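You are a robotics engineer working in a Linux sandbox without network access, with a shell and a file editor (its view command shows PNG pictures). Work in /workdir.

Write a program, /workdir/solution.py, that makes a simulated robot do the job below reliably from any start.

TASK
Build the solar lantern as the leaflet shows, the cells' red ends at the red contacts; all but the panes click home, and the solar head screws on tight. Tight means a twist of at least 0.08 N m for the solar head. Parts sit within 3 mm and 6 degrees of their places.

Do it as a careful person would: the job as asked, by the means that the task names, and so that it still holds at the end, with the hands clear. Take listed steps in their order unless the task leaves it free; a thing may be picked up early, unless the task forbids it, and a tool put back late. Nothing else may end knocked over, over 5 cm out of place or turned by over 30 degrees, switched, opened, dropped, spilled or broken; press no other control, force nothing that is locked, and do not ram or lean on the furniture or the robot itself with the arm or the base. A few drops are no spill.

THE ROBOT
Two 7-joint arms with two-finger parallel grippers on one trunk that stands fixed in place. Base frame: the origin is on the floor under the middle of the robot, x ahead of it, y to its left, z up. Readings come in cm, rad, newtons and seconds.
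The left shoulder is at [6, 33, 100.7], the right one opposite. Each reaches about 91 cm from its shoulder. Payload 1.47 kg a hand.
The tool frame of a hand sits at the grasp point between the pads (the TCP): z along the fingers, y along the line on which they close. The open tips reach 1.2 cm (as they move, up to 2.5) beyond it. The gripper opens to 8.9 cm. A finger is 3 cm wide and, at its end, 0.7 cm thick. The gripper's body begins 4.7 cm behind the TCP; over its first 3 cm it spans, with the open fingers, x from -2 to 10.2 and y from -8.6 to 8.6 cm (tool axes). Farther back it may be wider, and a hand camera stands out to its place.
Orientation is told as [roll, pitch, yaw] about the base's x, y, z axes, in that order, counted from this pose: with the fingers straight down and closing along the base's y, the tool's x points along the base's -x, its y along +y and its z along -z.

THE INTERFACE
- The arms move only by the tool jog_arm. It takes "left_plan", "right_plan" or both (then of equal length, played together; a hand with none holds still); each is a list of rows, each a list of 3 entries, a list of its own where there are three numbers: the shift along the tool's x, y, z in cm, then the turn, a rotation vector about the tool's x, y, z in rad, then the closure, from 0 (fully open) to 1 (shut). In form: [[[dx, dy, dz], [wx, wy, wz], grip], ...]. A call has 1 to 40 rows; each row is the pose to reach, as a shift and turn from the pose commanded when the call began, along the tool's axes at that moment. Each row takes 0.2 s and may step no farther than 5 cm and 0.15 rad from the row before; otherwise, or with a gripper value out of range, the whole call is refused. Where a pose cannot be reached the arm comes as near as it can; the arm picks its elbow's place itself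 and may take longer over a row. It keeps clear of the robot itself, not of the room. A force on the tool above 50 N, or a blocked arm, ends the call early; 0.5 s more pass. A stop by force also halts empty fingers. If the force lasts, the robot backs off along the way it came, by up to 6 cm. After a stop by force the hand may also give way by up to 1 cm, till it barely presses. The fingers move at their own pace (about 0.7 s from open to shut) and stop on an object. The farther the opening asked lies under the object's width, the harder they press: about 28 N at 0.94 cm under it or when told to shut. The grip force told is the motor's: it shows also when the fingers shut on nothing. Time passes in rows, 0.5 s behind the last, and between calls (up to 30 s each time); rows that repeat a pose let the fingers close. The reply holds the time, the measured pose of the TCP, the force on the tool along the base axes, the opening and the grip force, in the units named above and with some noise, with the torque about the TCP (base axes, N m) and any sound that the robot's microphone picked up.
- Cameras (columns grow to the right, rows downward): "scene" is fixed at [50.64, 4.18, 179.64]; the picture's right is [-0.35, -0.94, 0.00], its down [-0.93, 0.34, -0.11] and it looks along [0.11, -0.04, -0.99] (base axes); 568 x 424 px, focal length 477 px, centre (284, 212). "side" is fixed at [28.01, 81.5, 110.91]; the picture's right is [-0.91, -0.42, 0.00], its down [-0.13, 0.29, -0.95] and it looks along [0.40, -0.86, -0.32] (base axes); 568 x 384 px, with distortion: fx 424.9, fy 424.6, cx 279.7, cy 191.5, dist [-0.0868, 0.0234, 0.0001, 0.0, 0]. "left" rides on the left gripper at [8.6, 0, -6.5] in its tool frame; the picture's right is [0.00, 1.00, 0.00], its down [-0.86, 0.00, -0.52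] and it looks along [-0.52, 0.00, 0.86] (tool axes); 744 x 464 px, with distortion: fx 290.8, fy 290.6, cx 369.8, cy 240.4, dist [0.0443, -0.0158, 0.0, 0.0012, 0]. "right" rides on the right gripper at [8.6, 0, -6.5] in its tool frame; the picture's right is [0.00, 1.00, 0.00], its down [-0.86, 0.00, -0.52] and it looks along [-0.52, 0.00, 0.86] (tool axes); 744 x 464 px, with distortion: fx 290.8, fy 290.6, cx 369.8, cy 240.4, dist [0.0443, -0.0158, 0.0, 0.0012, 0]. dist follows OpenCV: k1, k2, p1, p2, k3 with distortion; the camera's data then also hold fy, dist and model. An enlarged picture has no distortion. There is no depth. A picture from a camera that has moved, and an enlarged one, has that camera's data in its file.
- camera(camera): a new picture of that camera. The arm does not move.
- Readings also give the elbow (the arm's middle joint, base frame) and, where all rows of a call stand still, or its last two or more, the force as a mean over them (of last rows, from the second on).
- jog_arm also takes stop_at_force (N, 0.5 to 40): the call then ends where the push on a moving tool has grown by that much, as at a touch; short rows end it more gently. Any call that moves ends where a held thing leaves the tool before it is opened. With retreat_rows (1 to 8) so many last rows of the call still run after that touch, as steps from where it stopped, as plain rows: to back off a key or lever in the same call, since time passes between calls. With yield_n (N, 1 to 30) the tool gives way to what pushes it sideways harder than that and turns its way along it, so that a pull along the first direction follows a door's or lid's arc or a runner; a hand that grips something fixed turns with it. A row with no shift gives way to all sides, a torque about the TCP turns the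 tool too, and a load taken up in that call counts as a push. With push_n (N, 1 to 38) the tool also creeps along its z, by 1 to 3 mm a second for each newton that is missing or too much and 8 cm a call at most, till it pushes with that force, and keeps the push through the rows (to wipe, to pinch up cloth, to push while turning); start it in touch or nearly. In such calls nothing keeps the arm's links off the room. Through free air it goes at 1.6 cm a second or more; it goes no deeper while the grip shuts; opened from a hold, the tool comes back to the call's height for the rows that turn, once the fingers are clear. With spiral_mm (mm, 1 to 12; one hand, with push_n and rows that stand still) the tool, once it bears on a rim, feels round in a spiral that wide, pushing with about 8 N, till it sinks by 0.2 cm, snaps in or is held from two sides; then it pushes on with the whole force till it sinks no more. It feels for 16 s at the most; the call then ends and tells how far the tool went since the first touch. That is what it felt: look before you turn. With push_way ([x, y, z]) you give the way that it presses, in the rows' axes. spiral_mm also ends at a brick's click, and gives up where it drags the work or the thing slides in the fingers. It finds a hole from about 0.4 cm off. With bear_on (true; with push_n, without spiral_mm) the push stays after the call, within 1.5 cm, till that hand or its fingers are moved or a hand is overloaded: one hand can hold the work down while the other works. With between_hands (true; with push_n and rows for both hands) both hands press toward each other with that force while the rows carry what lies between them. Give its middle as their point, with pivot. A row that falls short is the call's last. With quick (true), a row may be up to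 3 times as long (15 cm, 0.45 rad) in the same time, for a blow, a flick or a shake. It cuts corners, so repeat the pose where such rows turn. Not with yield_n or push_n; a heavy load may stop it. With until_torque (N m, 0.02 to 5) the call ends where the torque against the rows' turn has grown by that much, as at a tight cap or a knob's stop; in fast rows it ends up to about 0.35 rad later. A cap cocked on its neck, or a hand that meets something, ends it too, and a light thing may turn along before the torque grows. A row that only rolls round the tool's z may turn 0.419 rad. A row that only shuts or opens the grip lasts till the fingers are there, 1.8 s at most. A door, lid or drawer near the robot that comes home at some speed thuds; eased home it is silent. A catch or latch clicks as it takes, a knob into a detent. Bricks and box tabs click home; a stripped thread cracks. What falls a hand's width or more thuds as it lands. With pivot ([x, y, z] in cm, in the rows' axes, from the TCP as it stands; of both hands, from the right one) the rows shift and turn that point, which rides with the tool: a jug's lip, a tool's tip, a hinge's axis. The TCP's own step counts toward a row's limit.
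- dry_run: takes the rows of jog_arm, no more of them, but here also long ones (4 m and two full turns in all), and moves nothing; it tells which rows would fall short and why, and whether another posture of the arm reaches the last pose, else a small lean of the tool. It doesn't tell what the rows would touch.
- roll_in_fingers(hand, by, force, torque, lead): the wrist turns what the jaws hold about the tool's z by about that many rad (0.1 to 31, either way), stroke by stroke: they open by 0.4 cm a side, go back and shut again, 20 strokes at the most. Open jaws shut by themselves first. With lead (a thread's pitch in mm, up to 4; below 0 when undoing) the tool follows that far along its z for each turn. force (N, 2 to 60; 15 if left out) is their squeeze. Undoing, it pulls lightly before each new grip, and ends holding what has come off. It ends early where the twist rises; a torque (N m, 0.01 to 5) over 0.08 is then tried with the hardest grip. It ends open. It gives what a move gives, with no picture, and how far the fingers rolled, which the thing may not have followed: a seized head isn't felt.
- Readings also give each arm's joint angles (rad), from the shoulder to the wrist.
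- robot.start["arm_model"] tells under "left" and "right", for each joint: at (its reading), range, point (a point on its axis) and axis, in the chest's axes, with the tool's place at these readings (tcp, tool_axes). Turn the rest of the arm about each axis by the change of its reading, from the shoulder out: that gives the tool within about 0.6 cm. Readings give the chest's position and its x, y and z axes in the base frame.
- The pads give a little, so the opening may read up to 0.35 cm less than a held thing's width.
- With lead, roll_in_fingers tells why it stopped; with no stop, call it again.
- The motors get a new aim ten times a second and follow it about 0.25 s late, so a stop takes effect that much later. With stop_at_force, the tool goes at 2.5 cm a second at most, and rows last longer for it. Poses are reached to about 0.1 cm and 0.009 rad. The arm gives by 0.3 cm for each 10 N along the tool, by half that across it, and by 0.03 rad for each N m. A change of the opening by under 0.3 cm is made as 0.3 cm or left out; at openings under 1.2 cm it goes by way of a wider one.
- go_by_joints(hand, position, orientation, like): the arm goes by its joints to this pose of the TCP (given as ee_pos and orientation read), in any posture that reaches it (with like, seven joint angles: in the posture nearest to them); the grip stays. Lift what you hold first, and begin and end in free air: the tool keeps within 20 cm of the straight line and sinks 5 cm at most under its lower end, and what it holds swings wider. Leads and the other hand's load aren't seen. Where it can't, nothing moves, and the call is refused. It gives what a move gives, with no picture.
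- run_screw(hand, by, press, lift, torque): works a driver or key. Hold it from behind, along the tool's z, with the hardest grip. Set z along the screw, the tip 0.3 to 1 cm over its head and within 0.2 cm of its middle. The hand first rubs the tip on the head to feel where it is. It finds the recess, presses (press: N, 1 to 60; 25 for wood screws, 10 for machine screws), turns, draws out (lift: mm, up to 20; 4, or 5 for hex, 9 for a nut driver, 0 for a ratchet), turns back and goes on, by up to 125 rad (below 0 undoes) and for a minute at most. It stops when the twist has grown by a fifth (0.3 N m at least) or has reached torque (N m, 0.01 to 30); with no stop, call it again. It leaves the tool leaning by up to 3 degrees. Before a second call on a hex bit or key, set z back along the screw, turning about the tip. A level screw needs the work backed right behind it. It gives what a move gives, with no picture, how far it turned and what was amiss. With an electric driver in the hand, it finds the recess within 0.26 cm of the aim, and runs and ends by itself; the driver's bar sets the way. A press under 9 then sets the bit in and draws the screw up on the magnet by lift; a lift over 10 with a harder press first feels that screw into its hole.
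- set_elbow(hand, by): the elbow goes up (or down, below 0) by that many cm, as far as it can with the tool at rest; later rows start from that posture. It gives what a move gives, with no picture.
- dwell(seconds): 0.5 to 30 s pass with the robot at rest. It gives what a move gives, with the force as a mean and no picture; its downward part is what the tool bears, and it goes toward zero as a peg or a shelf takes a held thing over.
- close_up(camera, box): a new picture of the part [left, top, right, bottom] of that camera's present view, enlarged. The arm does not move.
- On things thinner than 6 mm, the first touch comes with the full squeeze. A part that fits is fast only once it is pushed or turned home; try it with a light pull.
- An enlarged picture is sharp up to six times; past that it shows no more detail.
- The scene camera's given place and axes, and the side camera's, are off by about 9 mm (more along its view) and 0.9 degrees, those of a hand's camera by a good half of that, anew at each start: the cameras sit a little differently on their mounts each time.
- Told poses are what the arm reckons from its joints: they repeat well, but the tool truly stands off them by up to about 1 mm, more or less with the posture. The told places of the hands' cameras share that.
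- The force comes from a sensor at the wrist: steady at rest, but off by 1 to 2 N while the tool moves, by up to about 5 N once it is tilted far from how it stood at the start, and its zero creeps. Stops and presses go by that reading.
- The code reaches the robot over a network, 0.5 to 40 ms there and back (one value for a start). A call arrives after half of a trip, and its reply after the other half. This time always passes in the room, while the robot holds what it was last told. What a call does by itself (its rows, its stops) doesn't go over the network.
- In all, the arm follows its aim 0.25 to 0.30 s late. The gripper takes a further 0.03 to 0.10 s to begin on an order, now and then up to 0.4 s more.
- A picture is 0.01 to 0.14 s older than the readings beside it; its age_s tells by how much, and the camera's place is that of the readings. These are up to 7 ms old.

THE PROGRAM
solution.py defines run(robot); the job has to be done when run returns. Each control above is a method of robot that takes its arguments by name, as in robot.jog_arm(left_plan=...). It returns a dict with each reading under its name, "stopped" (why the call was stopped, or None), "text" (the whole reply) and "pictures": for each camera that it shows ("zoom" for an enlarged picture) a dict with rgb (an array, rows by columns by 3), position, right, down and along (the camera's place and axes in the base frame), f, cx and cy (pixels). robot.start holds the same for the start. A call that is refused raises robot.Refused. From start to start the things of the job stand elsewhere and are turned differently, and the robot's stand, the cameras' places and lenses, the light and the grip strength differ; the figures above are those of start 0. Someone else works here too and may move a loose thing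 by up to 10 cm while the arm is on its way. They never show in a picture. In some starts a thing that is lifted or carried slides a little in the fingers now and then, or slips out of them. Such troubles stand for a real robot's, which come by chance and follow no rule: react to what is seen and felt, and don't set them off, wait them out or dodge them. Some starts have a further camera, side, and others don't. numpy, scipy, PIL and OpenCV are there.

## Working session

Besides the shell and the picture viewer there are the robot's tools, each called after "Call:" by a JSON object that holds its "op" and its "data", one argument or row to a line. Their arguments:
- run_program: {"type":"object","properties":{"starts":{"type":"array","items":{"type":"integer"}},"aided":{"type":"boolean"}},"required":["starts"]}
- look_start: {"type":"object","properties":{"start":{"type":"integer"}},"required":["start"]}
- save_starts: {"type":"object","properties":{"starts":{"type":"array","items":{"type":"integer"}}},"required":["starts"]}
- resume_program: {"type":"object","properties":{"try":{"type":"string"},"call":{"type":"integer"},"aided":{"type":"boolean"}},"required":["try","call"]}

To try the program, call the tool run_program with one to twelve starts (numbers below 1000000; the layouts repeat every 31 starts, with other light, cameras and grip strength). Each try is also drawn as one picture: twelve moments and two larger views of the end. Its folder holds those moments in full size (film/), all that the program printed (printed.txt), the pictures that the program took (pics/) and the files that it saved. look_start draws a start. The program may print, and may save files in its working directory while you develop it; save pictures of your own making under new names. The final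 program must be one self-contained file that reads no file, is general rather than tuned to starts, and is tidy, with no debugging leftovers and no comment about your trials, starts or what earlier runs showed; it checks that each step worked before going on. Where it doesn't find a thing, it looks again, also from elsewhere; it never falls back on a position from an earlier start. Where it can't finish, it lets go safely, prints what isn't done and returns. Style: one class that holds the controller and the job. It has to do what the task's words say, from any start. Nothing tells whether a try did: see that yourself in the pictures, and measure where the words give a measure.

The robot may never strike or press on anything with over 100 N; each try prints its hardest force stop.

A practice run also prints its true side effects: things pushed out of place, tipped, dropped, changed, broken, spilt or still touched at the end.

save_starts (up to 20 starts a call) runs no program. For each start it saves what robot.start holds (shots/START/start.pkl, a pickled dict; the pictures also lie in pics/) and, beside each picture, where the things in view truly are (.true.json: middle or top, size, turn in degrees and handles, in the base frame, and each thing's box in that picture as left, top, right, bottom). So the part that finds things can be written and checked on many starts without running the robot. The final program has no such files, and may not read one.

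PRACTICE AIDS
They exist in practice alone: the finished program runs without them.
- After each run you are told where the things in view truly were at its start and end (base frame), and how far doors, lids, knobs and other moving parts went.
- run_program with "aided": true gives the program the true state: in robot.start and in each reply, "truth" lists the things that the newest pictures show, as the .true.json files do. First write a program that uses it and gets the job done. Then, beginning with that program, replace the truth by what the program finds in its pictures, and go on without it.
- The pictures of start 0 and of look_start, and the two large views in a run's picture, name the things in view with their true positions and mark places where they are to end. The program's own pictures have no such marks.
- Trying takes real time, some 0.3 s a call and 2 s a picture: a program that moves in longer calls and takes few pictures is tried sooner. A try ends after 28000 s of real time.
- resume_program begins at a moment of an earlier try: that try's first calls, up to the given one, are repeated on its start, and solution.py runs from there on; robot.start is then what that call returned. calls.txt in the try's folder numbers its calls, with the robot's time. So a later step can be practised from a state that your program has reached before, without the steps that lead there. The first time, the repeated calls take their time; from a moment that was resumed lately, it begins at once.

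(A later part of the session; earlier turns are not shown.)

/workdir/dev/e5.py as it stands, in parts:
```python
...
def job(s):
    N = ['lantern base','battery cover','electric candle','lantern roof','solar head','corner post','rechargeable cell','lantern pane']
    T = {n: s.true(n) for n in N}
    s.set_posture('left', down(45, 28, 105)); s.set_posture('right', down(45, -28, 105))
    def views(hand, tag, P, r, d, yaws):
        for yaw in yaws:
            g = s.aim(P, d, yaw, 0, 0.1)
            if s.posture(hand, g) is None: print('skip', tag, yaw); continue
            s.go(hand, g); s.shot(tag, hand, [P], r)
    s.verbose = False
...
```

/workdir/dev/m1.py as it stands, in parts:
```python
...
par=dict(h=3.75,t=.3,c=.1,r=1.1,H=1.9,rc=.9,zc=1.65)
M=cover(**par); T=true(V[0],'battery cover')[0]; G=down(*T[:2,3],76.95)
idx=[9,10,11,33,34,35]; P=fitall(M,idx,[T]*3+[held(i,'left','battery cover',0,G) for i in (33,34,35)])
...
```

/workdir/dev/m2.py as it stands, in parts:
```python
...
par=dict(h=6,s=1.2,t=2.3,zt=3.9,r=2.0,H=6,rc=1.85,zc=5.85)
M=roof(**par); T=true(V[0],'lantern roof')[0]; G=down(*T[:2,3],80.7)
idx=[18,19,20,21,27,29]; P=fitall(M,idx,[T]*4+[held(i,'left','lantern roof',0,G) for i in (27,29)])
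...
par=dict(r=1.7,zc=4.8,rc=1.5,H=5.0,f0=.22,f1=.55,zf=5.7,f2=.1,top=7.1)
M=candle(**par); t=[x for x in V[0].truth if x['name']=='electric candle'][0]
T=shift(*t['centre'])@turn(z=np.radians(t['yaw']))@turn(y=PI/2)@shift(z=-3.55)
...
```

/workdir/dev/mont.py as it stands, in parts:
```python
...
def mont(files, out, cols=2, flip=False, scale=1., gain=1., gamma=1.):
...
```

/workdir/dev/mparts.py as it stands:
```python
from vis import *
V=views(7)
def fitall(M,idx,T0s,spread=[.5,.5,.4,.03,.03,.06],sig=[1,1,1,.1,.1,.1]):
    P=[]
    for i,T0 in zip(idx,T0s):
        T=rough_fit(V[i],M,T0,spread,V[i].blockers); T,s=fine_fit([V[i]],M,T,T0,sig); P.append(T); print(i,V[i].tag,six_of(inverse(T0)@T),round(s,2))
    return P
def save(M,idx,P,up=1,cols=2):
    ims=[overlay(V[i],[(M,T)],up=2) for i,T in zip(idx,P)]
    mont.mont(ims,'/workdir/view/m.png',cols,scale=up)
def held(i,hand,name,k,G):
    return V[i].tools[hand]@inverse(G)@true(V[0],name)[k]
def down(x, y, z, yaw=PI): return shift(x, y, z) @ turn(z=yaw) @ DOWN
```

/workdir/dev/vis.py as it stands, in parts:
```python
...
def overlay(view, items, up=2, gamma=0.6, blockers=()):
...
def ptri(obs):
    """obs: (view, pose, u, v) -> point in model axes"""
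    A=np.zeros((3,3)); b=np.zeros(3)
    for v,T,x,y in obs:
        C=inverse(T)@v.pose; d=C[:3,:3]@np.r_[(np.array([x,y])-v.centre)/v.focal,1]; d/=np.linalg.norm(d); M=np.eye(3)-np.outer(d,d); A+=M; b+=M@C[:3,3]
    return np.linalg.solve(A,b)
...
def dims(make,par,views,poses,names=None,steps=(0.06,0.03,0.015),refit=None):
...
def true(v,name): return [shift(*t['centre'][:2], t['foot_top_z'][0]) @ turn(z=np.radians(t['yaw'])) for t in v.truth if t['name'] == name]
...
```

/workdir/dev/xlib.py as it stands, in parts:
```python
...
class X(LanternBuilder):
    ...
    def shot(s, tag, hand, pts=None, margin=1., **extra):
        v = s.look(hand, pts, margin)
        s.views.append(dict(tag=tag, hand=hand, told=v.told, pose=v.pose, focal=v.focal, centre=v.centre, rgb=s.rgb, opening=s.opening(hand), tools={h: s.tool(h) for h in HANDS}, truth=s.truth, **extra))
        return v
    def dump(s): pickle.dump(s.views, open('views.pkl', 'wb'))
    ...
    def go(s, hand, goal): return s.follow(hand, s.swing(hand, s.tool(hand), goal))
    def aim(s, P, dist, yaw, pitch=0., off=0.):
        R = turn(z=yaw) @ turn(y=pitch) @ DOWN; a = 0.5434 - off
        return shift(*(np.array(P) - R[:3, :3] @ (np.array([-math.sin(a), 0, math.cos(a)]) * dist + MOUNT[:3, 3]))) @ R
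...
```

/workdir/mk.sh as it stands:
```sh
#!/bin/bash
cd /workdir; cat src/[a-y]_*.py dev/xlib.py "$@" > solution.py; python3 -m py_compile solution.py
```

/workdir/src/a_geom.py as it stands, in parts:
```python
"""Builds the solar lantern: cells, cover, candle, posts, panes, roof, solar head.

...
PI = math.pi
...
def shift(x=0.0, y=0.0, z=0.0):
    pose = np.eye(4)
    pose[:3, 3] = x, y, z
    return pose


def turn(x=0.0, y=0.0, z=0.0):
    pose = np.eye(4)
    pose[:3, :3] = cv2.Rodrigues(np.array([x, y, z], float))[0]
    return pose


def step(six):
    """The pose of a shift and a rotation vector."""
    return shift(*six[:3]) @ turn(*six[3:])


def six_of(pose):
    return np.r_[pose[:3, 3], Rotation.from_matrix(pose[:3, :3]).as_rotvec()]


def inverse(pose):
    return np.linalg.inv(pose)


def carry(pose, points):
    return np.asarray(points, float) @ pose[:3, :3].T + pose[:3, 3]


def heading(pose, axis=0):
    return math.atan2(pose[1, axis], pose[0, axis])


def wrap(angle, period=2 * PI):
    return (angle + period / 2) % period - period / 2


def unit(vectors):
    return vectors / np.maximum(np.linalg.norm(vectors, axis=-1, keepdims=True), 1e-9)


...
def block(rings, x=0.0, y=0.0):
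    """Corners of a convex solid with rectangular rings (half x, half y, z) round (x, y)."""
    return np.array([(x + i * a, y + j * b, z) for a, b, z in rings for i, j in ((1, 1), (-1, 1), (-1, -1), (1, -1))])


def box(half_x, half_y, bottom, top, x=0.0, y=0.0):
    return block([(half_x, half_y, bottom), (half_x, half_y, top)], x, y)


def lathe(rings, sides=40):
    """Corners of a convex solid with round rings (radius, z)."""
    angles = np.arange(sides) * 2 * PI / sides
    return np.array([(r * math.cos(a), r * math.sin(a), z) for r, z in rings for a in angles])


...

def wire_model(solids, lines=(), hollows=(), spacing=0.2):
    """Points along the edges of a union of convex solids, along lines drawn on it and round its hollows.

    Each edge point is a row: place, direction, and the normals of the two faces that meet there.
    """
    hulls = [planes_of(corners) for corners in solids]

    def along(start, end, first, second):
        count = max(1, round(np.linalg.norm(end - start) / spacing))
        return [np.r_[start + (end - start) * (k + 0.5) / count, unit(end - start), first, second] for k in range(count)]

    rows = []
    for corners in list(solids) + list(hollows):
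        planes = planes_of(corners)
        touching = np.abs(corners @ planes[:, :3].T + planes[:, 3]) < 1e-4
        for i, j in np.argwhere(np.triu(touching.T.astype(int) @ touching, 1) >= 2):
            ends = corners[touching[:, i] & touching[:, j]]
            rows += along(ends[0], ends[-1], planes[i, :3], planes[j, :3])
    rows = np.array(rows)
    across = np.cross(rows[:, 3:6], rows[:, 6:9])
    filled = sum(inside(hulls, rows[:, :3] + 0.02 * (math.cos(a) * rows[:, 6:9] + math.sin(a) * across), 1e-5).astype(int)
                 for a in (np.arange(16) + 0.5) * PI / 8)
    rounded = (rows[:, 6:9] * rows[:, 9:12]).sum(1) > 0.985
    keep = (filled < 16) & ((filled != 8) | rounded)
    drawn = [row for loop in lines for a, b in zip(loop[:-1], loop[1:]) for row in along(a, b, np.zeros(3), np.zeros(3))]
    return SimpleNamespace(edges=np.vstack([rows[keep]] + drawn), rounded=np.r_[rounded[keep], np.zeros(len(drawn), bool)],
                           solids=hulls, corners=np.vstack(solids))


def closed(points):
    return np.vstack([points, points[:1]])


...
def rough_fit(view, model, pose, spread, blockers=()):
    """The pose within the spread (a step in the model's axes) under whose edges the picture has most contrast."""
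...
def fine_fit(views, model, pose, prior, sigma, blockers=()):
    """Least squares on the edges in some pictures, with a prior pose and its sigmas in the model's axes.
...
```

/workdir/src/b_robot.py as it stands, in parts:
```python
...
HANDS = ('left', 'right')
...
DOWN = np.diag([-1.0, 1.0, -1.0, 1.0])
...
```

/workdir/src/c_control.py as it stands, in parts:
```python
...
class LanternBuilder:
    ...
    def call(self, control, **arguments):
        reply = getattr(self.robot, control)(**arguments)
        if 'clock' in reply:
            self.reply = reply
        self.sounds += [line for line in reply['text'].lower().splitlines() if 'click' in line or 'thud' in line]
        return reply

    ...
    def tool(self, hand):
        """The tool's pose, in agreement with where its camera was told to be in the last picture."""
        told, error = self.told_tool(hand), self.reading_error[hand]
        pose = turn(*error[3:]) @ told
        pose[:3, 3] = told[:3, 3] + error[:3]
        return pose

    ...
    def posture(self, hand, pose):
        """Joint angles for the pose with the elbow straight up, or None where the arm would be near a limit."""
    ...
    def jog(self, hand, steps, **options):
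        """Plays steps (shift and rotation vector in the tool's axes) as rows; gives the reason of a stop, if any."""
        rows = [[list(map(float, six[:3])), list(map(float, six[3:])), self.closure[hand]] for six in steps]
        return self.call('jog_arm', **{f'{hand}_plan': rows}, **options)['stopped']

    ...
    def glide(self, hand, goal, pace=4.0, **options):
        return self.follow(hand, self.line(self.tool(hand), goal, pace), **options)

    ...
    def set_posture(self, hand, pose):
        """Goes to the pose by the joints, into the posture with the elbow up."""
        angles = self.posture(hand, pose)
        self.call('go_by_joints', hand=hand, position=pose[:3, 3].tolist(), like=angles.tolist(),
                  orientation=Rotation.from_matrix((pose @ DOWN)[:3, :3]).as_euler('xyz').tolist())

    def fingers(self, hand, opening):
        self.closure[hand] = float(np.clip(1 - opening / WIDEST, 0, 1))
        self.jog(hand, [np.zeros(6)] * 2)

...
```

View /workdir/view/m.png

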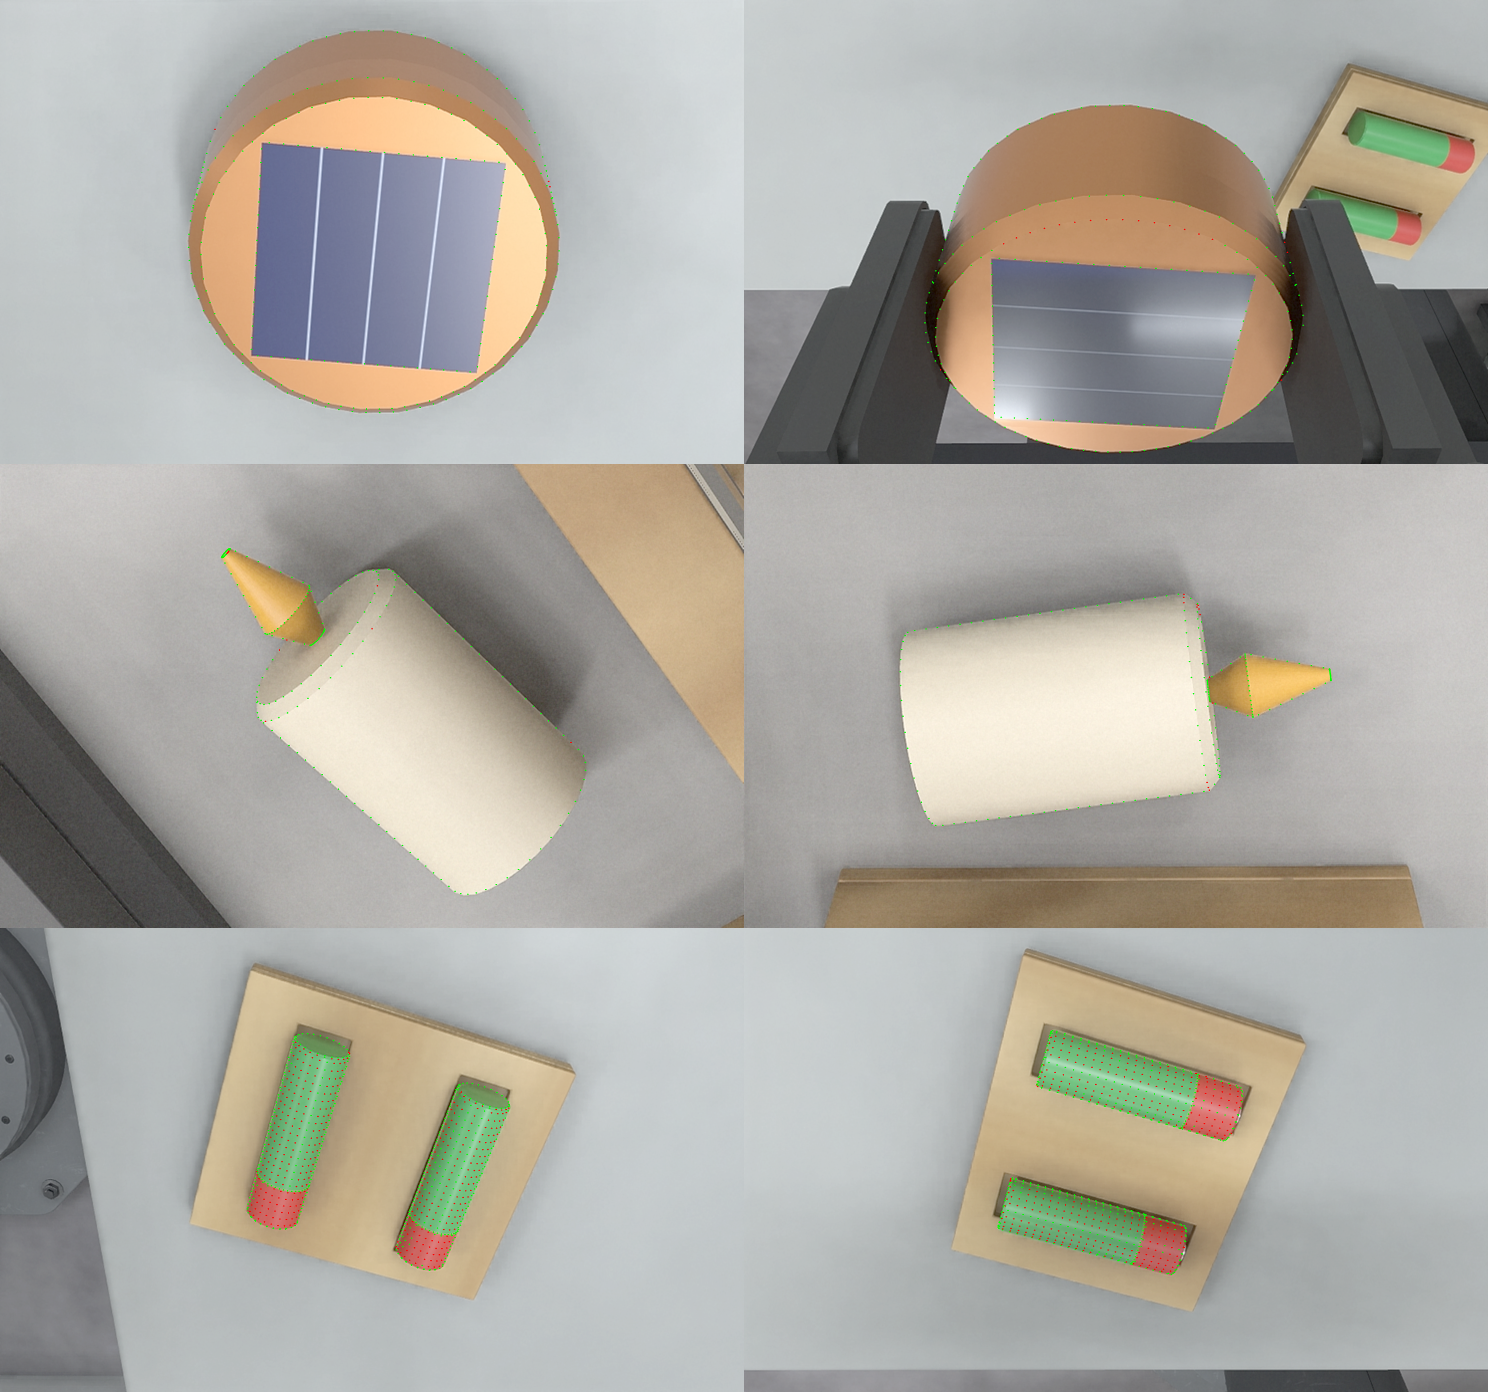

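```bash
cd /workdir/dev; cat > m3.py <<'E'
from mparts import *
def post(t,tc,tz,sh,core,g,H,Hr,c,cz,cc,h=.8):
    m=(h+g)/2; r=(h-g)/2
    S=[block([(t-tc,t-tc,0),(t,t,tz),(t,t,sh)]),block([(core,core,sh),(core,core,H-cz),(core-cc,core-cc,H)])]
    S+=[block([(r,r,sh),(r,r,Hr-cz),(r-c,r-c,Hr)],i*m,j*m) for i in(1,-1) for j in (1,-1)]
    return wire_model(S)
par=dict(t=.5,tc=.15,tz=.2,sh=1.5,core=.42,g=.21,H=12.1,Hr=12.09,c=.12,cz=.3,cc=.12)
M=post(**par); Ts=true(V[0],'corner post'); T=Ts[0]; G=down(*T[:2,3],86.7,heading(T)-PI/2)
idx=[22,23,24,4,4,3,5]; P=fitall(M,idx,[held(i,'right','corner post',0,G) for i in (22,23,24)]+[Ts[1],Ts[2],Ts[0],Ts[3]],[.3,.3,.2,.02,.02,.04],[.3,.3,.3,.03,.03,.05])
dims(post,par,[V[i] for i in idx],P,[n for n in par if n!='H'],steps=(.06,.03,.015),refit=[.3,.3,.3,.03,.03,.05])
M=post(**par)
ims=[overlay(V[i],[(M,T)],up=2) for i,T in zip(idx[:4],P[:4])]
def pane(h,t,c,H,bx,b0,b1,bt,mid,mh,vh):
    sheet=np.array([(i*x,j*t,z) for x,z in ((h-c,0),(h,c),(h,H-c),(h-c,H)) for i in(1,-1) for j in(1,-1)])
    bars=[box(bx,bt,b0,b1),box(bx,bt,H-b1,H-b0),box(bx,bt,mid-mh,mid+mh),box(vh,bt,b1,H-b1)]
    return wire_model(bars,hollows=[sheet])
par=dict(h=4.1,t=.15,c=.25,H=10.2,bx=3.7,b0=.3,b1=.8,bt=.17,mid=5.1,mh=.15,vh=.15)
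M=pane(**par); Ts=true(V[0],'lantern pane'); T=Ts[0]; G=down(*T[:2,3],84.2,heading(T)+PI)
idx=[26,25,2,2,0,0,3]; P=fitall(M,idx,[held(i,'right','lantern pane',0,G) for i in (26,25)]+[Ts[0],Ts[3],Ts[0],Ts[3],Ts[0]],[.3,.3,.2,.05,.02,.04],[.3,.3,.3,.05,.03,.05])
dims(pane,par,[V[i] for i in idx],P,[n for n in par if n not in('H','h','mid')],steps=(.06,.03,.015),refit=[.3,.3,.3,.05,.03,.05])
M=pane(**par)
ims+=[overlay(V[i],[(M,T)],up=2) for i,T in zip(idx[:3:2],P[:3:2])]
mont.mont(ims,'/workdir/view/m.png',2)
def blk(a,b,h): return wire_model([box(a,b,0,h)])
T=shift(58.2,-27.3,74)@turn(z=np.radians(1)); par=dict(a=5.2,b=9.25,h=2.0); idx=[0,1,2,3]
P=fitall(blk(**par),idx,[T]*4,[.3,.3,0,0,0,.02],[1,1,.01,.001,.001,.1])
dims(blk,par,[V[i] for i in idx],P,steps=(.3,.15,.06,.03),refit=[1,1,.01,.001,.001,.1])
for T_ in P: print(six_of(inverse(T)@T_))
E
python3 m3.py
```

```text
22 post_own [ 0.069  0.116 -0.007 -0.004 -0.005 -0.005] 0.93
23 post_side [ 0.005  0.054 -0.103 -0.004  0.023  0.   ] 0.73
24 post_tip [ 0.009  0.036 -0.146 -0.005  0.006  0.001] 0.83
4 holder [ 0.028 -0.008 -0.069 -0.002  0.002 -0.022] 0.92
4 holder [ 0.066  0.137  0.127 -0.004  0.002 -0.012] 0.87
3 holder [ 0.01   0.179  0.145  0.001 -0.001 -0.009] 0.94
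5 holder [ 0.067  0.092  0.14   0.001  0.004 -0.009] 0.97
{'t': 0.5, 'tc': 0.09, 'tz': 0.14, 'sh': 1.62, 'core': 0.42, 'g': 0.21, 'H': 12.1, 'Hr': 12.09, 'c': 0.12, 'cz': 0.3, 'cc': 0.12}
{'t': 0.5, 'tc': 0.12, 'tz': 0.23, 'sh': 1.62, 'core': 0.39, 'g': 0.21, 'H': 12.1, 'Hr': 12.09, 'c': 0.12, 'cz': 0.33, 'cc': 0.12}
{'t': 0.5, 'tc': 0.135, 'tz': 0.245, 'sh': 1.62, 'core': 0.405, 'g': 0.21, 'H': 12.1, 'Hr': 12.09, 'c': 0.135, 'cz': 0.33, 'cc': 0.12}
26 pane_side [ 0.017  0.136 -0.032 -0.002  0.001  0.001] 0.84
25 pane_own [ 0.201 -0.021  0.209  0.001  0.004 -0.001] 0.91
2 rack [ 0.118 -0.095  0.307  0.     0.002 -0.005] 0.62
2 rack [ 0.117  0.194  0.202  0.037  0.    -0.005] 0.61
0 rack [ 0.136  0.04   0.205  0.044 -0.004 -0.005] 0.61
0 rack [ 0.124  0.083  0.146  0.043 -0.005 -0.004] 0.67
3 holder [ 0.39  -0.402 -0.151 -0.042 -0.039  0.009] 0.61
{'h': 4.1, 't': 0.15, 'c': 0.31, 'H': 10.2, 'bx': 3.7, 'b0': 0.3, 'b1': 0.8, 'bt': 0.17, 'mid': 5.1, 'mh': 0.15, 'vh': 0.15}
{'h': 4.1, 't': 0.15, 'c': 0.28, 'H': 10.2, 'bx': 3.67, 'b0': 0.3, 'b1': 0.8, 'bt': 0.17, 'mid': 5.1, 'mh': 0.15, 'vh': 0.15}
{'h': 4.1, 't': 0.15, 'c': 0.265, 'H': 10.2, 'bx': 3.67, 'b0': 0.3, 'b1': 0.815, 'bt': 0.17, 'mid': 5.1, 'mh': 0.15, 'vh': 0.15}
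0 rack [-0.254  0.408 -0.005 -0.001  0.    -0.003] 0.62
1 rack [ 0.362  0.341  0.001  0.    -0.001 -0.003] 0.62
2 rack [-0.244 -0.16   0.     0.001  0.    -0.003] 0.75
3 holder [-0.085 -0.234  0.002 -0.     0.    -0.002] 0.64
{'a': 5.2, 'b': 9.25, 'h': 2.0}
{'a': 5.2, 'b': 9.25, 'h': 2.0}
{'a': 5.2, 'b': 9.25, 'h': 2.0}
{'a': 5.2, 'b': 9.25, 'h': 2.03}
[-0.252  0.4   -0.02  -0.003  0.    -0.003]
[ 0.372  0.343  0.002  0.    -0.003 -0.003]
[-0.238 -0.153  0.001  0.002  0.    -0.004]
[-0.093 -0.222  0.007 -0.001  0.001 -0.002]
```

View /workdir/view/m.png

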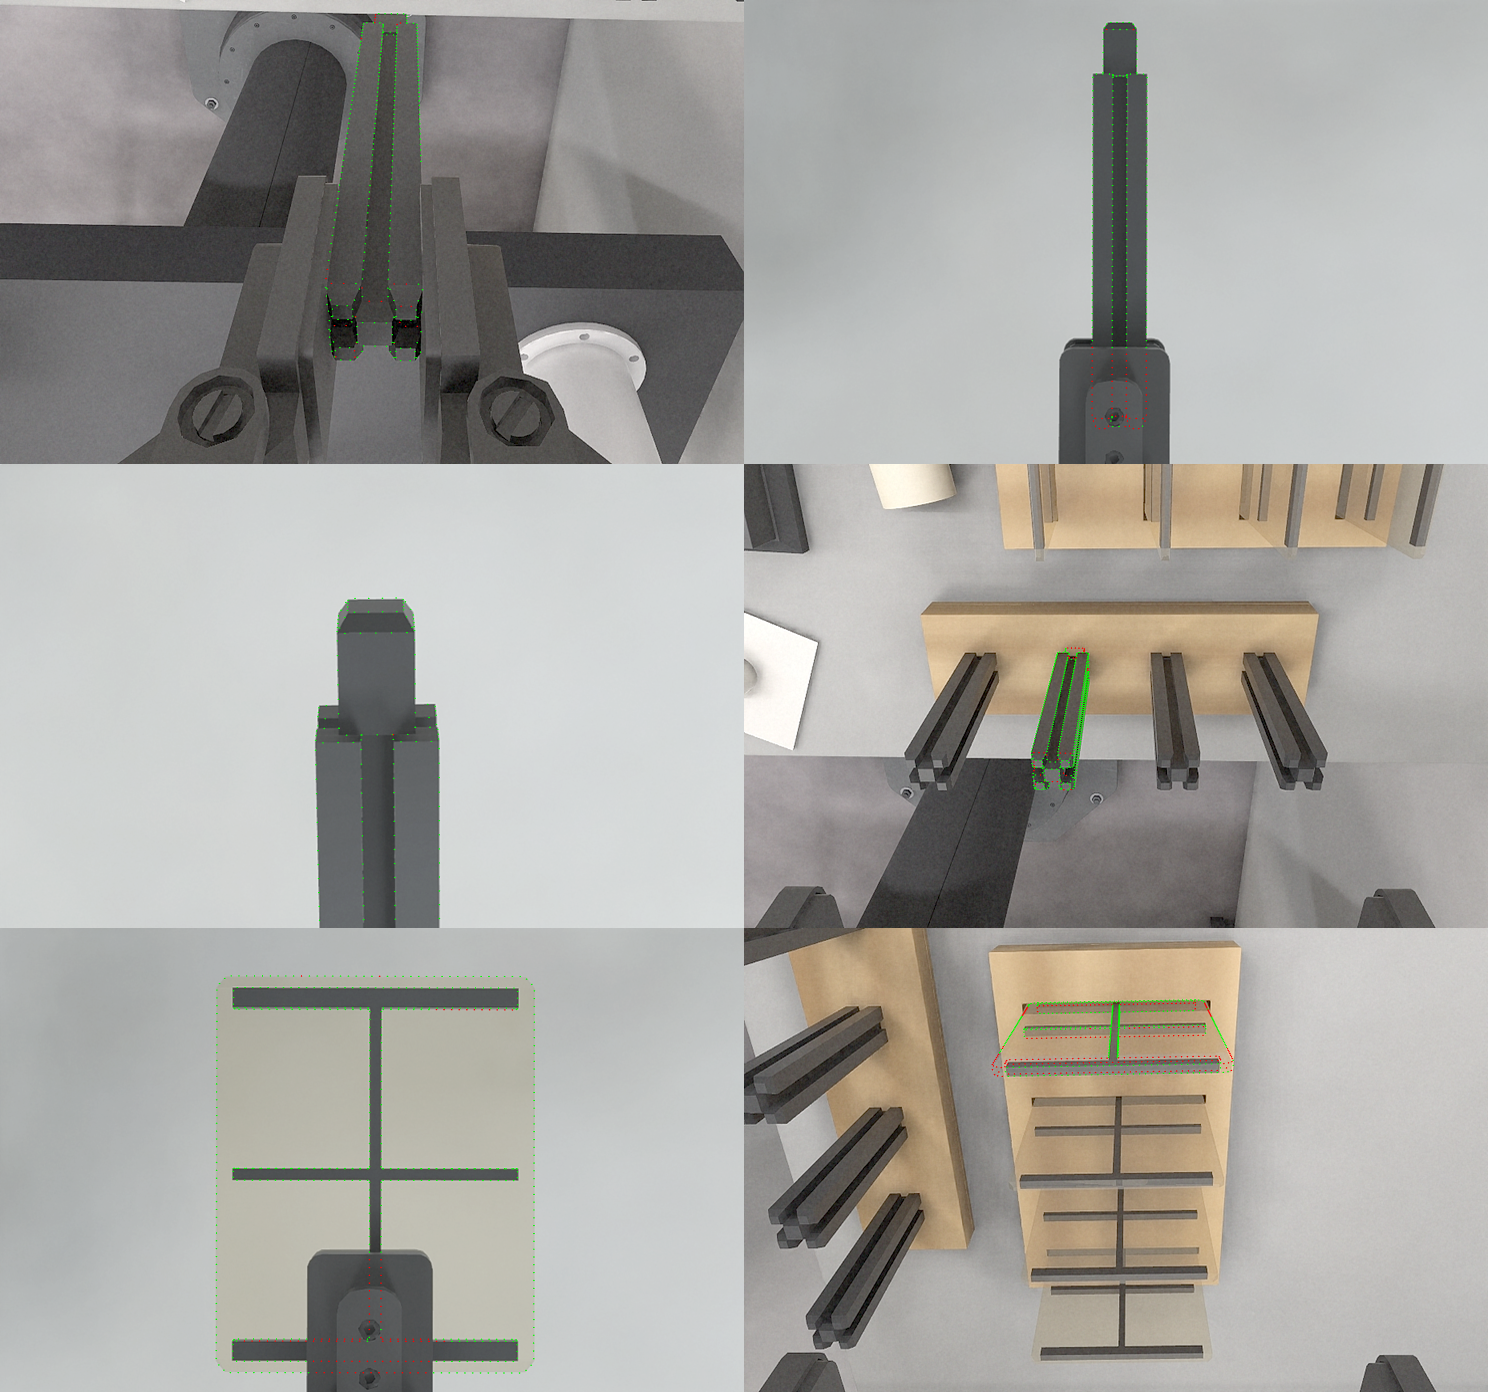

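```bash
cd /workdir/dev; cat > m4.py <<'E'
from mparts import *
T=shift(58.2,-27.3,74)@turn(z=np.radians(1))
for a,b in (((247,26),(475,357)),((496,25),(283,359)),((282,359),(497,20)),((471,358),(246,25))):
    print(ptri([(V[0],T,*a),(V[2],T,*b)]))
def blk(a,b,h): return wire_model([box(a,b,0,h)])
par=dict(a=5.4,b=9.5,h=1.6); idx=[0,1,2,3]
P=fitall(blk(**par),idx,[T]*4,[.3,.3,0,0,0,.02],[1,1,.01,.001,.001,.1])
dims(blk,par,[V[i] for i in idx],P,steps=(.15,.06,.03),refit=[1,1,.01,.001,.001,.1])
for T_ in P: print(six_of(inverse(T)@T_))
ims=[overlay(V[i],[(blk(**par),T)],up=2) for i,T in zip(idx,P)]
mont.mont(ims,'/workdir/view/m.png',2)
E
python3 m4.py
```

```text
[ 5.544 -8.957  2.557]
[-5.428 -8.853  2.576]
[5.632 9.078 2.589]
[-5.283  9.108  2.584]
0 rack [-0.119  0.385  0.    -0.    -0.    -0.003] 0.6
1 rack [ 0.06   0.109 -0.    -0.     0.    -0.003] 0.53
2 rack [-0.134 -0.192  0.001 -0.     0.    -0.004] 0.54
3 holder [ 0.222 -0.381 -0.004  0.    -0.    -0.003] 0.56
{'a': 5.4, 'b': 9.2, 'h': 1.45}
{'a': 5.4, 'b': 9.2, 'h': 1.45}
{'a': 5.4, 'b': 9.2, 'h': 1.42}
[-0.151  0.438 -0.014 -0.002 -0.    -0.003]
[ 0.036 -0.021  0.001  0.     0.001 -0.003]
[-0.169 -0.233  0.021 -0.003  0.    -0.004]
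[ 0.249 -0.316 -0.01   0.002 -0.    -0.003]
```

```bash
cd /workdir/dev; sed -i 's/par=dict(a=5.4,b=9.5,h=1.6)/par=dict(a=5.45,b=9.0,h=2.55)/' m4.py; cat >> m4.py <<'E'
for n in ('post holder','cell rest'):
    t=[x for x in V[13].truth+V[4].truth if x['name']==n][0]; print(t)
print([x for x in V[13].truth if 'cell' in x['name']])
E
python3 m4.py
```

```text
[ 5.544 -8.957  2.557]
[-5.428 -8.853  2.576]
[5.632 9.078 2.589]
[-5.283  9.108  2.584]
0 rack [ 0.108  0.092  0.012  0.    -0.    -0.003] 0.95
1 rack [ 0.15   0.091  0.001 -0.001  0.001 -0.003] 0.98
2 rack [ 0.136  0.121  0.011 -0.001  0.    -0.003] 0.95
3 holder [ 0.108  0.133  0.007 -0.    -0.001 -0.003] 0.88
{'a': 5.45, 'b': 9.0, 'h': 2.55}
{'a': 5.45, 'b': 9.0, 'h': 2.61}
{'a': 5.45, 'b': 9.0, 'h': 2.61}
[ 0.107  0.085  0.031  0.001 -0.    -0.003]
[ 0.155  0.086 -0.007 -0.002  0.003 -0.002]
[ 0.138  0.123  0.034 -0.003  0.    -0.003]
[ 0.094  0.131  0.029 -0.003 -0.003 -0.004]
{'name': 'post holder', 'centre': [46.6, -23.7, 75.1], 'size': [20.0, 5.6, 2.2], 'yaw': -89.0, 'tilt': 0, 'foot_top_z': [74.0, 76.2]}
{'name': 'cell rest', 'centre': [47.5, 19.0, 74.4], 'size': [7.2, 8.4, 0.8], 'yaw': -107.0, 'tilt': 0, 'foot_top_z': [74.0, 74.8]}
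[{'name': 'rechargeable cell', 'centre': [45.5, 19.6, 75.2], 'size': [5.0, 1.4, 1.4], 'yaw': -107.0, 'tilt': 0, 'foot_top_z': [74.5, 75.9]}, {'name': 'rechargeable cell', 'centre': [49.5, 18.4, 75.2], 'size': [5.0, 1.4, 1.4], 'yaw': -107.0, 'tilt': 0, 'foot_top_z': [74.5, 75.9]}, {'name': 'cell rest', 'centre': [47.5, 19.0, 74.4], 'size': [7.2, 8.4, 0.8], 'yaw': -107.0, 'tilt': 0, 'foot_top_z': [74.0, 74.8]}]
```

```bash
cd /workdir; cat > src/b_models.py <<'E'


# ------------------------------------------------------------------ the parts

HOLES = [(4.6, 4.6), (-4.6, 4.6), (-4.6, -4.6), (4.6, -4.6)]
DECK = 3.6
LYING = turn(y=PI / 2)


def base_model():
    """The base: its foot on z = 0, the red contacts on +x."""
    solids = [block([(6.4, 6.4, 0), (6.4, 6.4, 0.78), (5.68, 5.68, 1.24)]), box(3.83, 3.83, 0, 1.6)]
    for k in range(4):
        solids += [carry(turn(z=k * PI / 2), wall) for wall in (box(0.885, 4.05, 0, DECK, 4.715), box(0.225, 5.6, 0, DECK, 5.375))]
    for side in (1, -1):
        solids.append(box(0.205, 3.83, 1.6, 3.27, side * 3.625))
        for bay in (1.6, -1.6):
            solids.append(box(0.36, 0.66, 1.6, 2.8, side * 2.98, bay))
            solids += [box(0.19, 0.15, 1.6, 2.32, side * 2.1, bay + y) for y in (0.9, -0.9)]
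    return wire_model(solids)


def post_model():
    solids = [block([(0.36, 0.36, 0), (0.5, 0.5, 0.25), (0.5, 0.5, 1.6)]),
              block([(0.4, 0.4, 1.6), (0.4, 0.4, 11.78), (0.28, 0.28, 12.1)])]
    solids += [block([(0.295, 0.295, 1.6), (0.295, 0.295, 11.77), (0.16, 0.16, 12.09)], x, y)
               for x in (0.505, -0.505) for y in (0.505, -0.505)]
    return wire_model(solids)


def pane_model():
    """Dark bars in a clear sheet."""
    bars = [box(3.68, 0.17, low, high) for low, high in ((0.3, 0.8), (4.95, 5.25), (9.4, 9.9))] + [box(0.15, 0.17, 0.8, 9.4)]
    return wire_model(bars, clear=[block([(3.84, 0.15, 0), (4.1, 0.15, 0.26), (4.1, 0.15, 9.94), (3.84, 0.15, 10.2)])])


MODELS = {
    'base': base_model(),
    'cell': wire_model([lathe([(0.7, -2.5), (0.7, 2.4)])], lines=[closed(lathe([(0.702, 1.2)]))]),
    'cover': wire_model([block([(3.65, 3.65, 0), (3.75, 3.75, 0.1), (3.75, 3.75, 0.3)]), lathe([(1.1, 0.3), (1.1, 1.75), (0.95, 1.9)])]),
    'candle': wire_model([lathe([(1.7, 0), (1.7, 4.8), (1.5, 5.0)]), lathe([(0.19, 5.0), (0.55, 5.7), (0.1, 7.1)])]),
    'post': post_model(),
    'pane': pane_model(),
    'roof': wire_model([block([(6, 6, 0), (6, 6, 1.25), (2.3, 2.3, 3.8)]), lathe([(2, 3.8), (2, 5.83), (1.85, 6)])]),
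    'head': wire_model([lathe([(2.7, 0), (2.7, 2), (2.5, 2.2)])]),
    'rest': wire_model([box(3.6, 4.2, 0, 0.8)]),
    'holder': wire_model([box(10, 2.8, 0, 2.2)]),
    'rack': wire_model([box(5.45, 9, 0, 2.6)]),
}
E
python3 - <<'E'
import re
s=open('/workdir/src/a_geom.py').read()
s=s.replace("def wire_model(solids, lines=(), hollows=(), spacing=0.2):","def wire_model(solids, lines=(), clear=(), spacing=0.2):")
s=s.replace("along lines drawn on it and round its hollows.","along lines drawn on it and round its clear solids.")
s=s.replace("list(solids) + list(hollows)","[*solids, *clear]").replace("corners=np.vstack(solids))","corners=np.vstack([*solids, *clear]))")
open('/workdir/src/a_geom.py','w').write(s)
E
cat > dev/e6.py <<'E'

def run(robot):
    s = X(robot)
    try: job(s)
    finally: s.dump()
def calib(s, B):
    obs = []
    for hand in HANDS:
        side = 1 if hand == 'left' else -1
        s.set_posture(hand, down(45, 28 * side, 108))
    for hand in HANDS:
        side = 1 if hand == 'left' else -1
        for yaw, pitch, d in ((PI + .3, -0.1, 32), (PI / 2, 0, 30), (-PI / 2, 0, 30), (PI, -0.5, 30), (PI - 1., .2, 32), (PI + 1., -.3, 32)):
            g = s.aim(B[:3, 3] + [0, 0, 2], d, yaw, pitch, 0.1)
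            if s.posture(hand, g) is None or g[2, 3] < 93: print('skip', hand, yaw, pitch, g[:3, 3]); continue
            s.go(hand, g); v = s.shot('cal', hand, [B[:3, 3] + [0, 0, 2]], 10)
            T = rough_fit(v, MODELS['base'], B, [1.2, 1.2, 1, .02, .02, .05], v.blockers); T, q = fine_fit([v], MODELS['base'], T, B, [1, 1, 1, .1, .1, .1])
            print(hand, six_of(inverse(B) @ T), q); obs.append((hand, v.told, inverse(v.pose) @ T))
        s.go(hand, down(45, 28 * side, 108))
    W = np.array([1, 1, 1, 10, 10, 10]) / 0.03
    def res(p):
        fix = {'left': step(p[:6]), 'right': step(p[6:12])}
        return np.concatenate([six_of(inverse(B @ step(p[12:])) @ told @ fix[h] @ C) * W for h, told, C in obs] + [p[:12] / np.tile([.5, .5, .5, .01, .01, .01], 2)])
    r = optimize.least_squares(res, np.zeros(18)); p = r.x
    print('calib', p, r.fun[:-12].reshape(-1, 6) / W)
    s.mount_error = {'left': step(p[:6]), 'right': step(p[6:12])}
    return B @ step(p[12:])
def settle(s, hand, goal):
    for _ in range(4):
        e = six_of(inverse(s.tool(hand)) @ goal)
        if np.abs(e[:3]).max() < 0.035 and np.abs(e[3:]).max() < 0.003: break
        s.glide(hand, goal, 2)
    print('   settle', six_of(inverse(s.tool(hand)) @ goal))
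def take(s, hand, G, w, up=101):
    v = s.verbose; s.verbose = False
    s.fingers(hand, w); s.go(hand, shift(z=max(up - G[2, 3], 0)) @ G); s.glide(hand, shift(z=3) @ G); settle(s, hand, shift(z=3) @ G); s.glide(hand, G, 1); s.verbose = v; s.fingers(hand, 0)
    s.verbose = False; s.glide(hand, shift(z=3) @ G, 1); s.glide(hand, shift(z=max(up - G[2, 3], 3)) @ G); s.verbose = v
def put(s, hand, kind, grip, B, seat, clear, w, force=20, over=0.5, up=101, sig=(.1, .1, .1, .02, .02, .02)):
    """grip: part in tool"""
    s.verbose = False
    G = B @ seat @ inverse(grip)
    s.go(hand, shift(z=max(up - G[2, 3], clear)) @ G); s.glide(hand, shift(z=clear) @ G)
    M = MODELS[kind]
    for k in range(2):
        P = s.tool(hand) @ grip
        v = s.shot(kind + '_hover', hand, np.vstack([carry(P, M.corners), carry(B, MODELS['base'].corners)]), 0.5)
        P = s.tool(hand) @ grip
        P1 = rough_fit(v, M, P, np.array(sig) * 2, v.blockers); P1, q = fine_fit([v], M, P1, P, sig, [(MODELS['base'].solids, B)])
        B1, qb = fine_fit([v], MODELS['base'], B, B, [.3, .3, .1, .005, .005, .03], [(M.solids, P1)] + s.placed)
        print(kind, 'in hand', six_of(inverse(P) @ P1), round(q, 2), 'base', six_of(inverse(B) @ B1), round(qb, 2))
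        if q > .4: grip = inverse(s.tool(hand)) @ P1
        if qb > .5: B = B1
        G = B @ seat @ inverse(grip)
        settle(s, hand, shift(z=clear) @ G)
    s.verbose = True
    print('goal', G[:3, 3])
    s.glide(hand, shift(z=-over) @ G, .25, stop_at_force=4); print('   left', six_of(inverse(G) @ s.tool(hand)))
    if force:
        s.jog(hand, [np.zeros(6)] * 8, push_n=force, push_way=(s.tool(hand)[:3, :3].T @ [0, 0, -1]).tolist()); print('   left', six_of(inverse(G) @ s.tool(hand)))
    s.call('dwell', seconds=.5)
    s.fingers(hand, w); s.verbose = False
    s.glide(hand, shift(z=3) @ s.tool(hand), 1); s.glide(hand, shift(z=max(up - s.tool(hand)[2, 3], 1)) @ s.tool(hand))
    v = s.shot(kind + '_after', hand, np.vstack([carry(B @ seat, M.corners), carry(B, MODELS['base'].corners)]), 0.5)
    P1, q = fine_fit([v], M, B @ seat, B @ seat, sig, [(MODELS['base'].solids, B)])
    print(kind, 'after', six_of(inverse(B @ seat) @ P1), round(q, 2), [(t['centre'], t['yaw'], t['tilt'], t['foot_top_z']) for t in s.truth if kind in t['name']], flush=True)
    s.placed.append((M.solids, B @ seat))
    return B
def best(s, hand, cands):
    ok = [(abs(wrap(heading(G) - 0.)), i) for i, G in enumerate(cands) if s.posture(hand, G) is not None]
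    return min(ok)[1]
def job(s):
    N = ['lantern base','battery cover','electric candle','lantern roof','solar head','corner post','rechargeable cell','lantern pane']
    T = {n: s.true(n) for n in N}; truth0 = s.truth; s.placed = []
    s.verbose = False
    B = calib(s, T['lantern base'][0]); print(B)
    home = lambda h: s.go(h, down(45, 28 if h == 'left' else -28, 108))
    Y = lambda a: turn(z=a)
    for k, t in enumerate(x for x in truth0 if x['name'] == 'rechargeable cell'):
        P = shift(*t['centre']) @ Y(np.radians(t['yaw'])) @ LYING; seat = shift(0, 1.6 * (1 - 2 * k), 2.3) @ LYING
        opts = [inverse(LYING) @ shift(z=2.53 - 0.3) @ Y(a) @ DOWN for a in (0, PI)]
        g = [g for g in opts if s.posture('left', P @ g) is not None and s.posture('left', B @ seat @ g) is not None][0]
        take(s, 'left', P @ g, 2.6, 95); B = put(s, 'left', 'cell', inverse(g), B, seat, 2.5, 1.75, 15, up=95)
    P = T['battery cover'][0]; g = min((shift(z=2.95) @ Y(a * PI / 2) @ DOWN for a in range(4)), key=lambda g: abs(heading(P @ g)))
    seat = min((shift(z=3.28) @ Y(a * PI / 2) for a in range(4)), key=lambda S: abs(heading(B @ S @ g)))
    take(s, 'left', P @ g, 4.5, 95); B = put(s, 'left', 'cover', inverse(g), B, seat, 1.5, 4, 20, up=95)
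    t = [x for x in truth0 if x['name'] == 'electric candle'][0]
    P = shift(*t['centre']) @ Y(np.radians(t['yaw'])) @ LYING @ shift(z=-3.55)
    opts = [shift(z=3.6) @ turn(y=-PI / 4) @ shift(z=0.8) @ Y(a) @ DOWN for a in (0, PI)]
    done = False
    home('left')
    for hand in HANDS:
        for g in opts:
            for a in range(8):
                seat = shift(z=3.58) @ Y(a * PI / 4); G = B @ seat @ g
                if not done and all(s.posture(hand, x) is not None for x in (P @ g, shift(z=15) @ P @ g, G, shift(z=12) @ G)) and G[:3, 2] @ unit(G[:3, 3] - [6, 33 if hand == 'left' else -33, G[2, 3]]) > .4 and G[2, 0] > 0:
                    print('candle', hand, P @ g, G)
                    take(s, hand, P @ g, 5.5, 92); B = put(s, hand, 'candle', inverse(g), B, seat, 2.5, 5, 20, up=92); home(hand); done = True
    for P, (x, y) in zip(T['corner post'], HOLES):
        g = min((shift(z=12.1) @ Y(a * PI / 2) @ DOWN for a in range(4)), key=lambda g: abs(heading(P @ g)))
        seat = min((shift(x, y, 2.0) @ Y(a * PI / 2) for a in range(4)), key=lambda S: abs(heading(B @ S @ g)))
        take(s, 'right', P @ g, 3, 102); B = put(s, 'right', 'post', inverse(g), B, seat, 2.4, 2.6, 20, up=102, sig=(.1, .05, .1, .005, .02, .01))
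    for P, k in zip(T['lantern pane'], range(4)):
        g = min((shift(z=9.7) @ Y(a * PI) @ DOWN for a in range(2)), key=lambda g: abs(heading(P @ g)))
        seat = min((Y(k * PI / 2) @ shift(0, 4.6, 3.6) @ Y(a * PI) for a in range(2)), key=lambda S: abs(heading(B @ S @ g)))
        take(s, 'right', P @ g, 2, 100); B = put(s, 'right', 'pane', inverse(g), B, seat, 11.2, 1.5, 0, up=100, sig=(.1, .05, .1, .005, .01, .01))
    home('right')
    P = T['lantern roof'][0]; g = min((shift(z=6.7) @ Y(a * PI / 2) @ DOWN for a in range(4)), key=lambda g: abs(heading(P @ g)))
    seat = min((shift(z=13.3) @ Y(a * PI / 2) for a in range(4)), key=lambda S: abs(heading(B @ S @ g)))
    take(s, 'left', P @ g, 7, 98); B = put(s, 'left', 'roof', inverse(g), B, seat, 2.0, 6, 25, up=98, over=1.)
    P = T['solar head'][0]; g = shift(z=2.6) @ Y(PI - heading(P)) @ DOWN
    seat = shift(z=18.0) @ Y(heading(P) - heading(B))
    take(s, 'left', P @ g, 7.5, 99)
    s.go('left', shift(z=3) @ B @ seat @ g); settle(s, 'left', shift(z=2) @ B @ seat @ g); s.shot('head_hover', 'left')
    s.verbose = True
    s.glide('left', shift(z=-1) @ B @ seat @ g, .25, stop_at_force=4)
    s.call('roll_in_fingers', hand='left', by=20, lead=3, torque=0.2, force=30)
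    s.glide('left', shift(z=4) @ s.tool('left'), 1); s.shot('end', 'left'); home('left')
E
./mk.sh dev/e6.py
```

```text
(no output)
```

Call:
{"op": "run_program", "data": {
  "starts": [12],
  "aided": true
}}

```text
start 12: the program ran to its end; ended at 626 s after 423 calls; force stops 0; side effects: ln head is still touched; pressed on yard with the arm or base; picture: runs/008_start12/film.png
truly, at the start (base frame, cm): lantern base middle [52.2, -9.3, 75.8], turned -12.0 degrees; lantern pane middle [49.8, -24.1, 79.6], turned 10.0 degrees; lantern pane middle [50.6, -28.4, 79.6], turned 10.0 degrees; lantern pane middle [51.4, -32.8, 79.6], turned 10.0 degrees; lantern pane middle [52.2, -37.1, 79.6], turned 10.0 degrees; rechargeable cell middle [35.2, 15.2, 75.2], turned -101.0 degrees; rechargeable cell middle [39.3, 14.3, 75.2], turned -101.0 degrees; battery cover middle [36.3, -0.2, 74.9], turned -2.0 degrees; electric candle middle [55.7, 5.4, 75.7], turned -51.0 degrees; corner post middle [36.1, -22.2, 80.6], turned -90.0 degrees; corner post middle [36.2, -27.0, 80.6], turned -90.0 degrees; corner post middle [36.2, -31.8, 80.6], turned -90.0 degrees; corner post middle [36.2, -36.6, 80.6], turned -90.0 degrees; lantern roof middle [61.4, 20.0, 77.0], turned -78.0 degrees; solar head middle [38.2, 27.1, 75.1], turned -74.0 degrees; post holder middle [36.2, -29.4, 75.1], turned -90.0 degrees
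truly, at the end (base frame, cm): lantern base middle [45.2, 27.8, 88.9], turned 107.0 degrees; lantern pane middle [65.2, -14.2, 75.4], turned -179.0 degrees; lantern pane middle [47.7, -21.8, 76.5], turned -41.0 degrees; lantern pane middle [48.7, -20.4, 76.3], turned 55.0 degrees; lantern pane middle [61.0, -22.9, 74.1], turned 169.0 degrees; rechargeable cell middle [43.7, 27.3, 89.4], turned 107.0 degrees; rechargeable cell middle [46.7, 28.3, 89.9], turned 106.0 degrees; battery cover middle [45.8, 28.0, 91.5], turned 107.0 degrees; electric candle middle [42.5, 33.0, 92.2], turned 40.0 degrees; corner post middle [36.2, -22.2, 80.6], turned -90.0 degrees; corner post middle [42.1, 22.1, 95.2], turned 17.0 degrees; corner post middle [47.3, 23.5, 95.0], turned 16.0 degrees; corner post middle [63.8, -16.1, 74.8], turned -101.0 degrees; lantern roof middle [45.0, 28.0, 103.2], turned 17.0 degrees; solar head middle [45.0, 28.0, 106.1], turned -135.0 degrees; pane holder middle [51.0, -30.6, 75.2], turned -80.0 degrees
[ 0.055  0.033  0.032 -0.    -0.     0.   ]
565 jog_ l [38.25 27.03 76.65] F [-0.3, 0.0, 0.4] M [-0.01, -0.04, -0.01] w 7.49 0.0  ['hardest press of base, trunk or arm so far: 63 N', 'stops so far: 12']
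567 jog_ l [38.34 27.02 76.65] F [-0.1, 0.0, 0.4] M [0.01, -0.02, -0.01] w 5.33 27.9  ['hardest press of base, trunk or arm so far: 63 N', 'stops so far: 12']
569 jog_ l [38.21 27.06 79.68] F [-0.2, 0.1, -0.4] M [-0.01, -0.04, -0.02] w 5.33 28.2  ['hardest press of base, trunk or arm so far: 63 N', 'stops so far: 12']
570 jog_ l [38.08 27.05 99.07] F [0.0, -0.1, -0.7] M [0.02, 0.0, -0.01] w 5.33 27.7  ['hardest press of base, trunk or arm so far: 63 N', 'stops so far: 12']
573 jog_ l [52.   -9.1  97.79] F [-0.2, 0.4, 0.2] M [-0.07, -0.03, -0.01] w 5.33 27.4  ['hardest press of base, trunk or arm so far: 63 N', 'stops so far: 12']
574 jog_ l [52.14 -9.07 96.62] F [0.1, -0.3, 0.1] M [0.05, 0.01, -0.01] w 5.33 27.8  ['hardest press of base, trunk or arm so far: 63 N', 'stops so far: 12']
575 jog_ l [52.07 -9.02 96.69] F [0.2, -0.1, -0.3] M [0.02, 0.04, -0.02] w 5.33 27.6  ['hardest press of base, trunk or arm so far: 63 N', 'stops so far: 12']
576 jog_ l [52.07 -9.02 96.66] F [0.1, -0.3, -0.2] M [0.05, 0.01, -0.01] w 5.33 27.8  ['hardest press of base, trunk or arm so far: 63 N', 'stops so far: 12']
577 jog_ l [52.07 -9.03 96.67] F [0.0, -0.3, -0.2] M [0.04, 0.0, -0.01] w 5.33 27.8  ['hardest press of base, trunk or arm so far: 63 N', 'stops so far: 12']
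   settle [ 0.012  0.006  0.019 -0.002 -0.006  0.   ]
579 jog_ l [52.13 -9.13 95.18] F [1.2, -2.5, 0.5] M [0.07, -0.11, -0.03] w 5.33 27.9 {'stop_at_force': 4} ['hardest press of base, trunk or arm so far: 63 N', 'stops so far: 12', "stopped in row 9 (left hand): the force on the tool changed by as much as was asked; the commanded pose now lies on the row's line, as far along as the tool got"]
619 roll l [52.17 -9.02 94.73] F [-0.1, 0.0, 0.3] M [0.01, -0.02, -0.01] w 6.62 0.0 {'by': 20, 'lead': 3, 'torque': 0.2, 'force': 30} ['hardest press of base, trunk or arm so far: 63 N', 'stops so far: 12', 'fingers rolled: 9.25', 'strokes: 5', 'stopped: the twist at the wrist rose to the torque asked for']
621 jog_ l [52.16 -9.02 98.72] F [0.2, -0.1, -6.4] M [0.03, 0.02, -0.01] w 5.4 27.1  ['hardest press of base, trunk or arm so far: 63 N', 'stops so far: 12']
626 jog_ l [ 44.94  27.99 107.93] F [0.2, -0.2, -6.1] M [0.06, 0.02, -0.01] w 5.4 27.8  ['hardest press of base, trunk or arm so far: 63 N', 'stops so far: 12']
```

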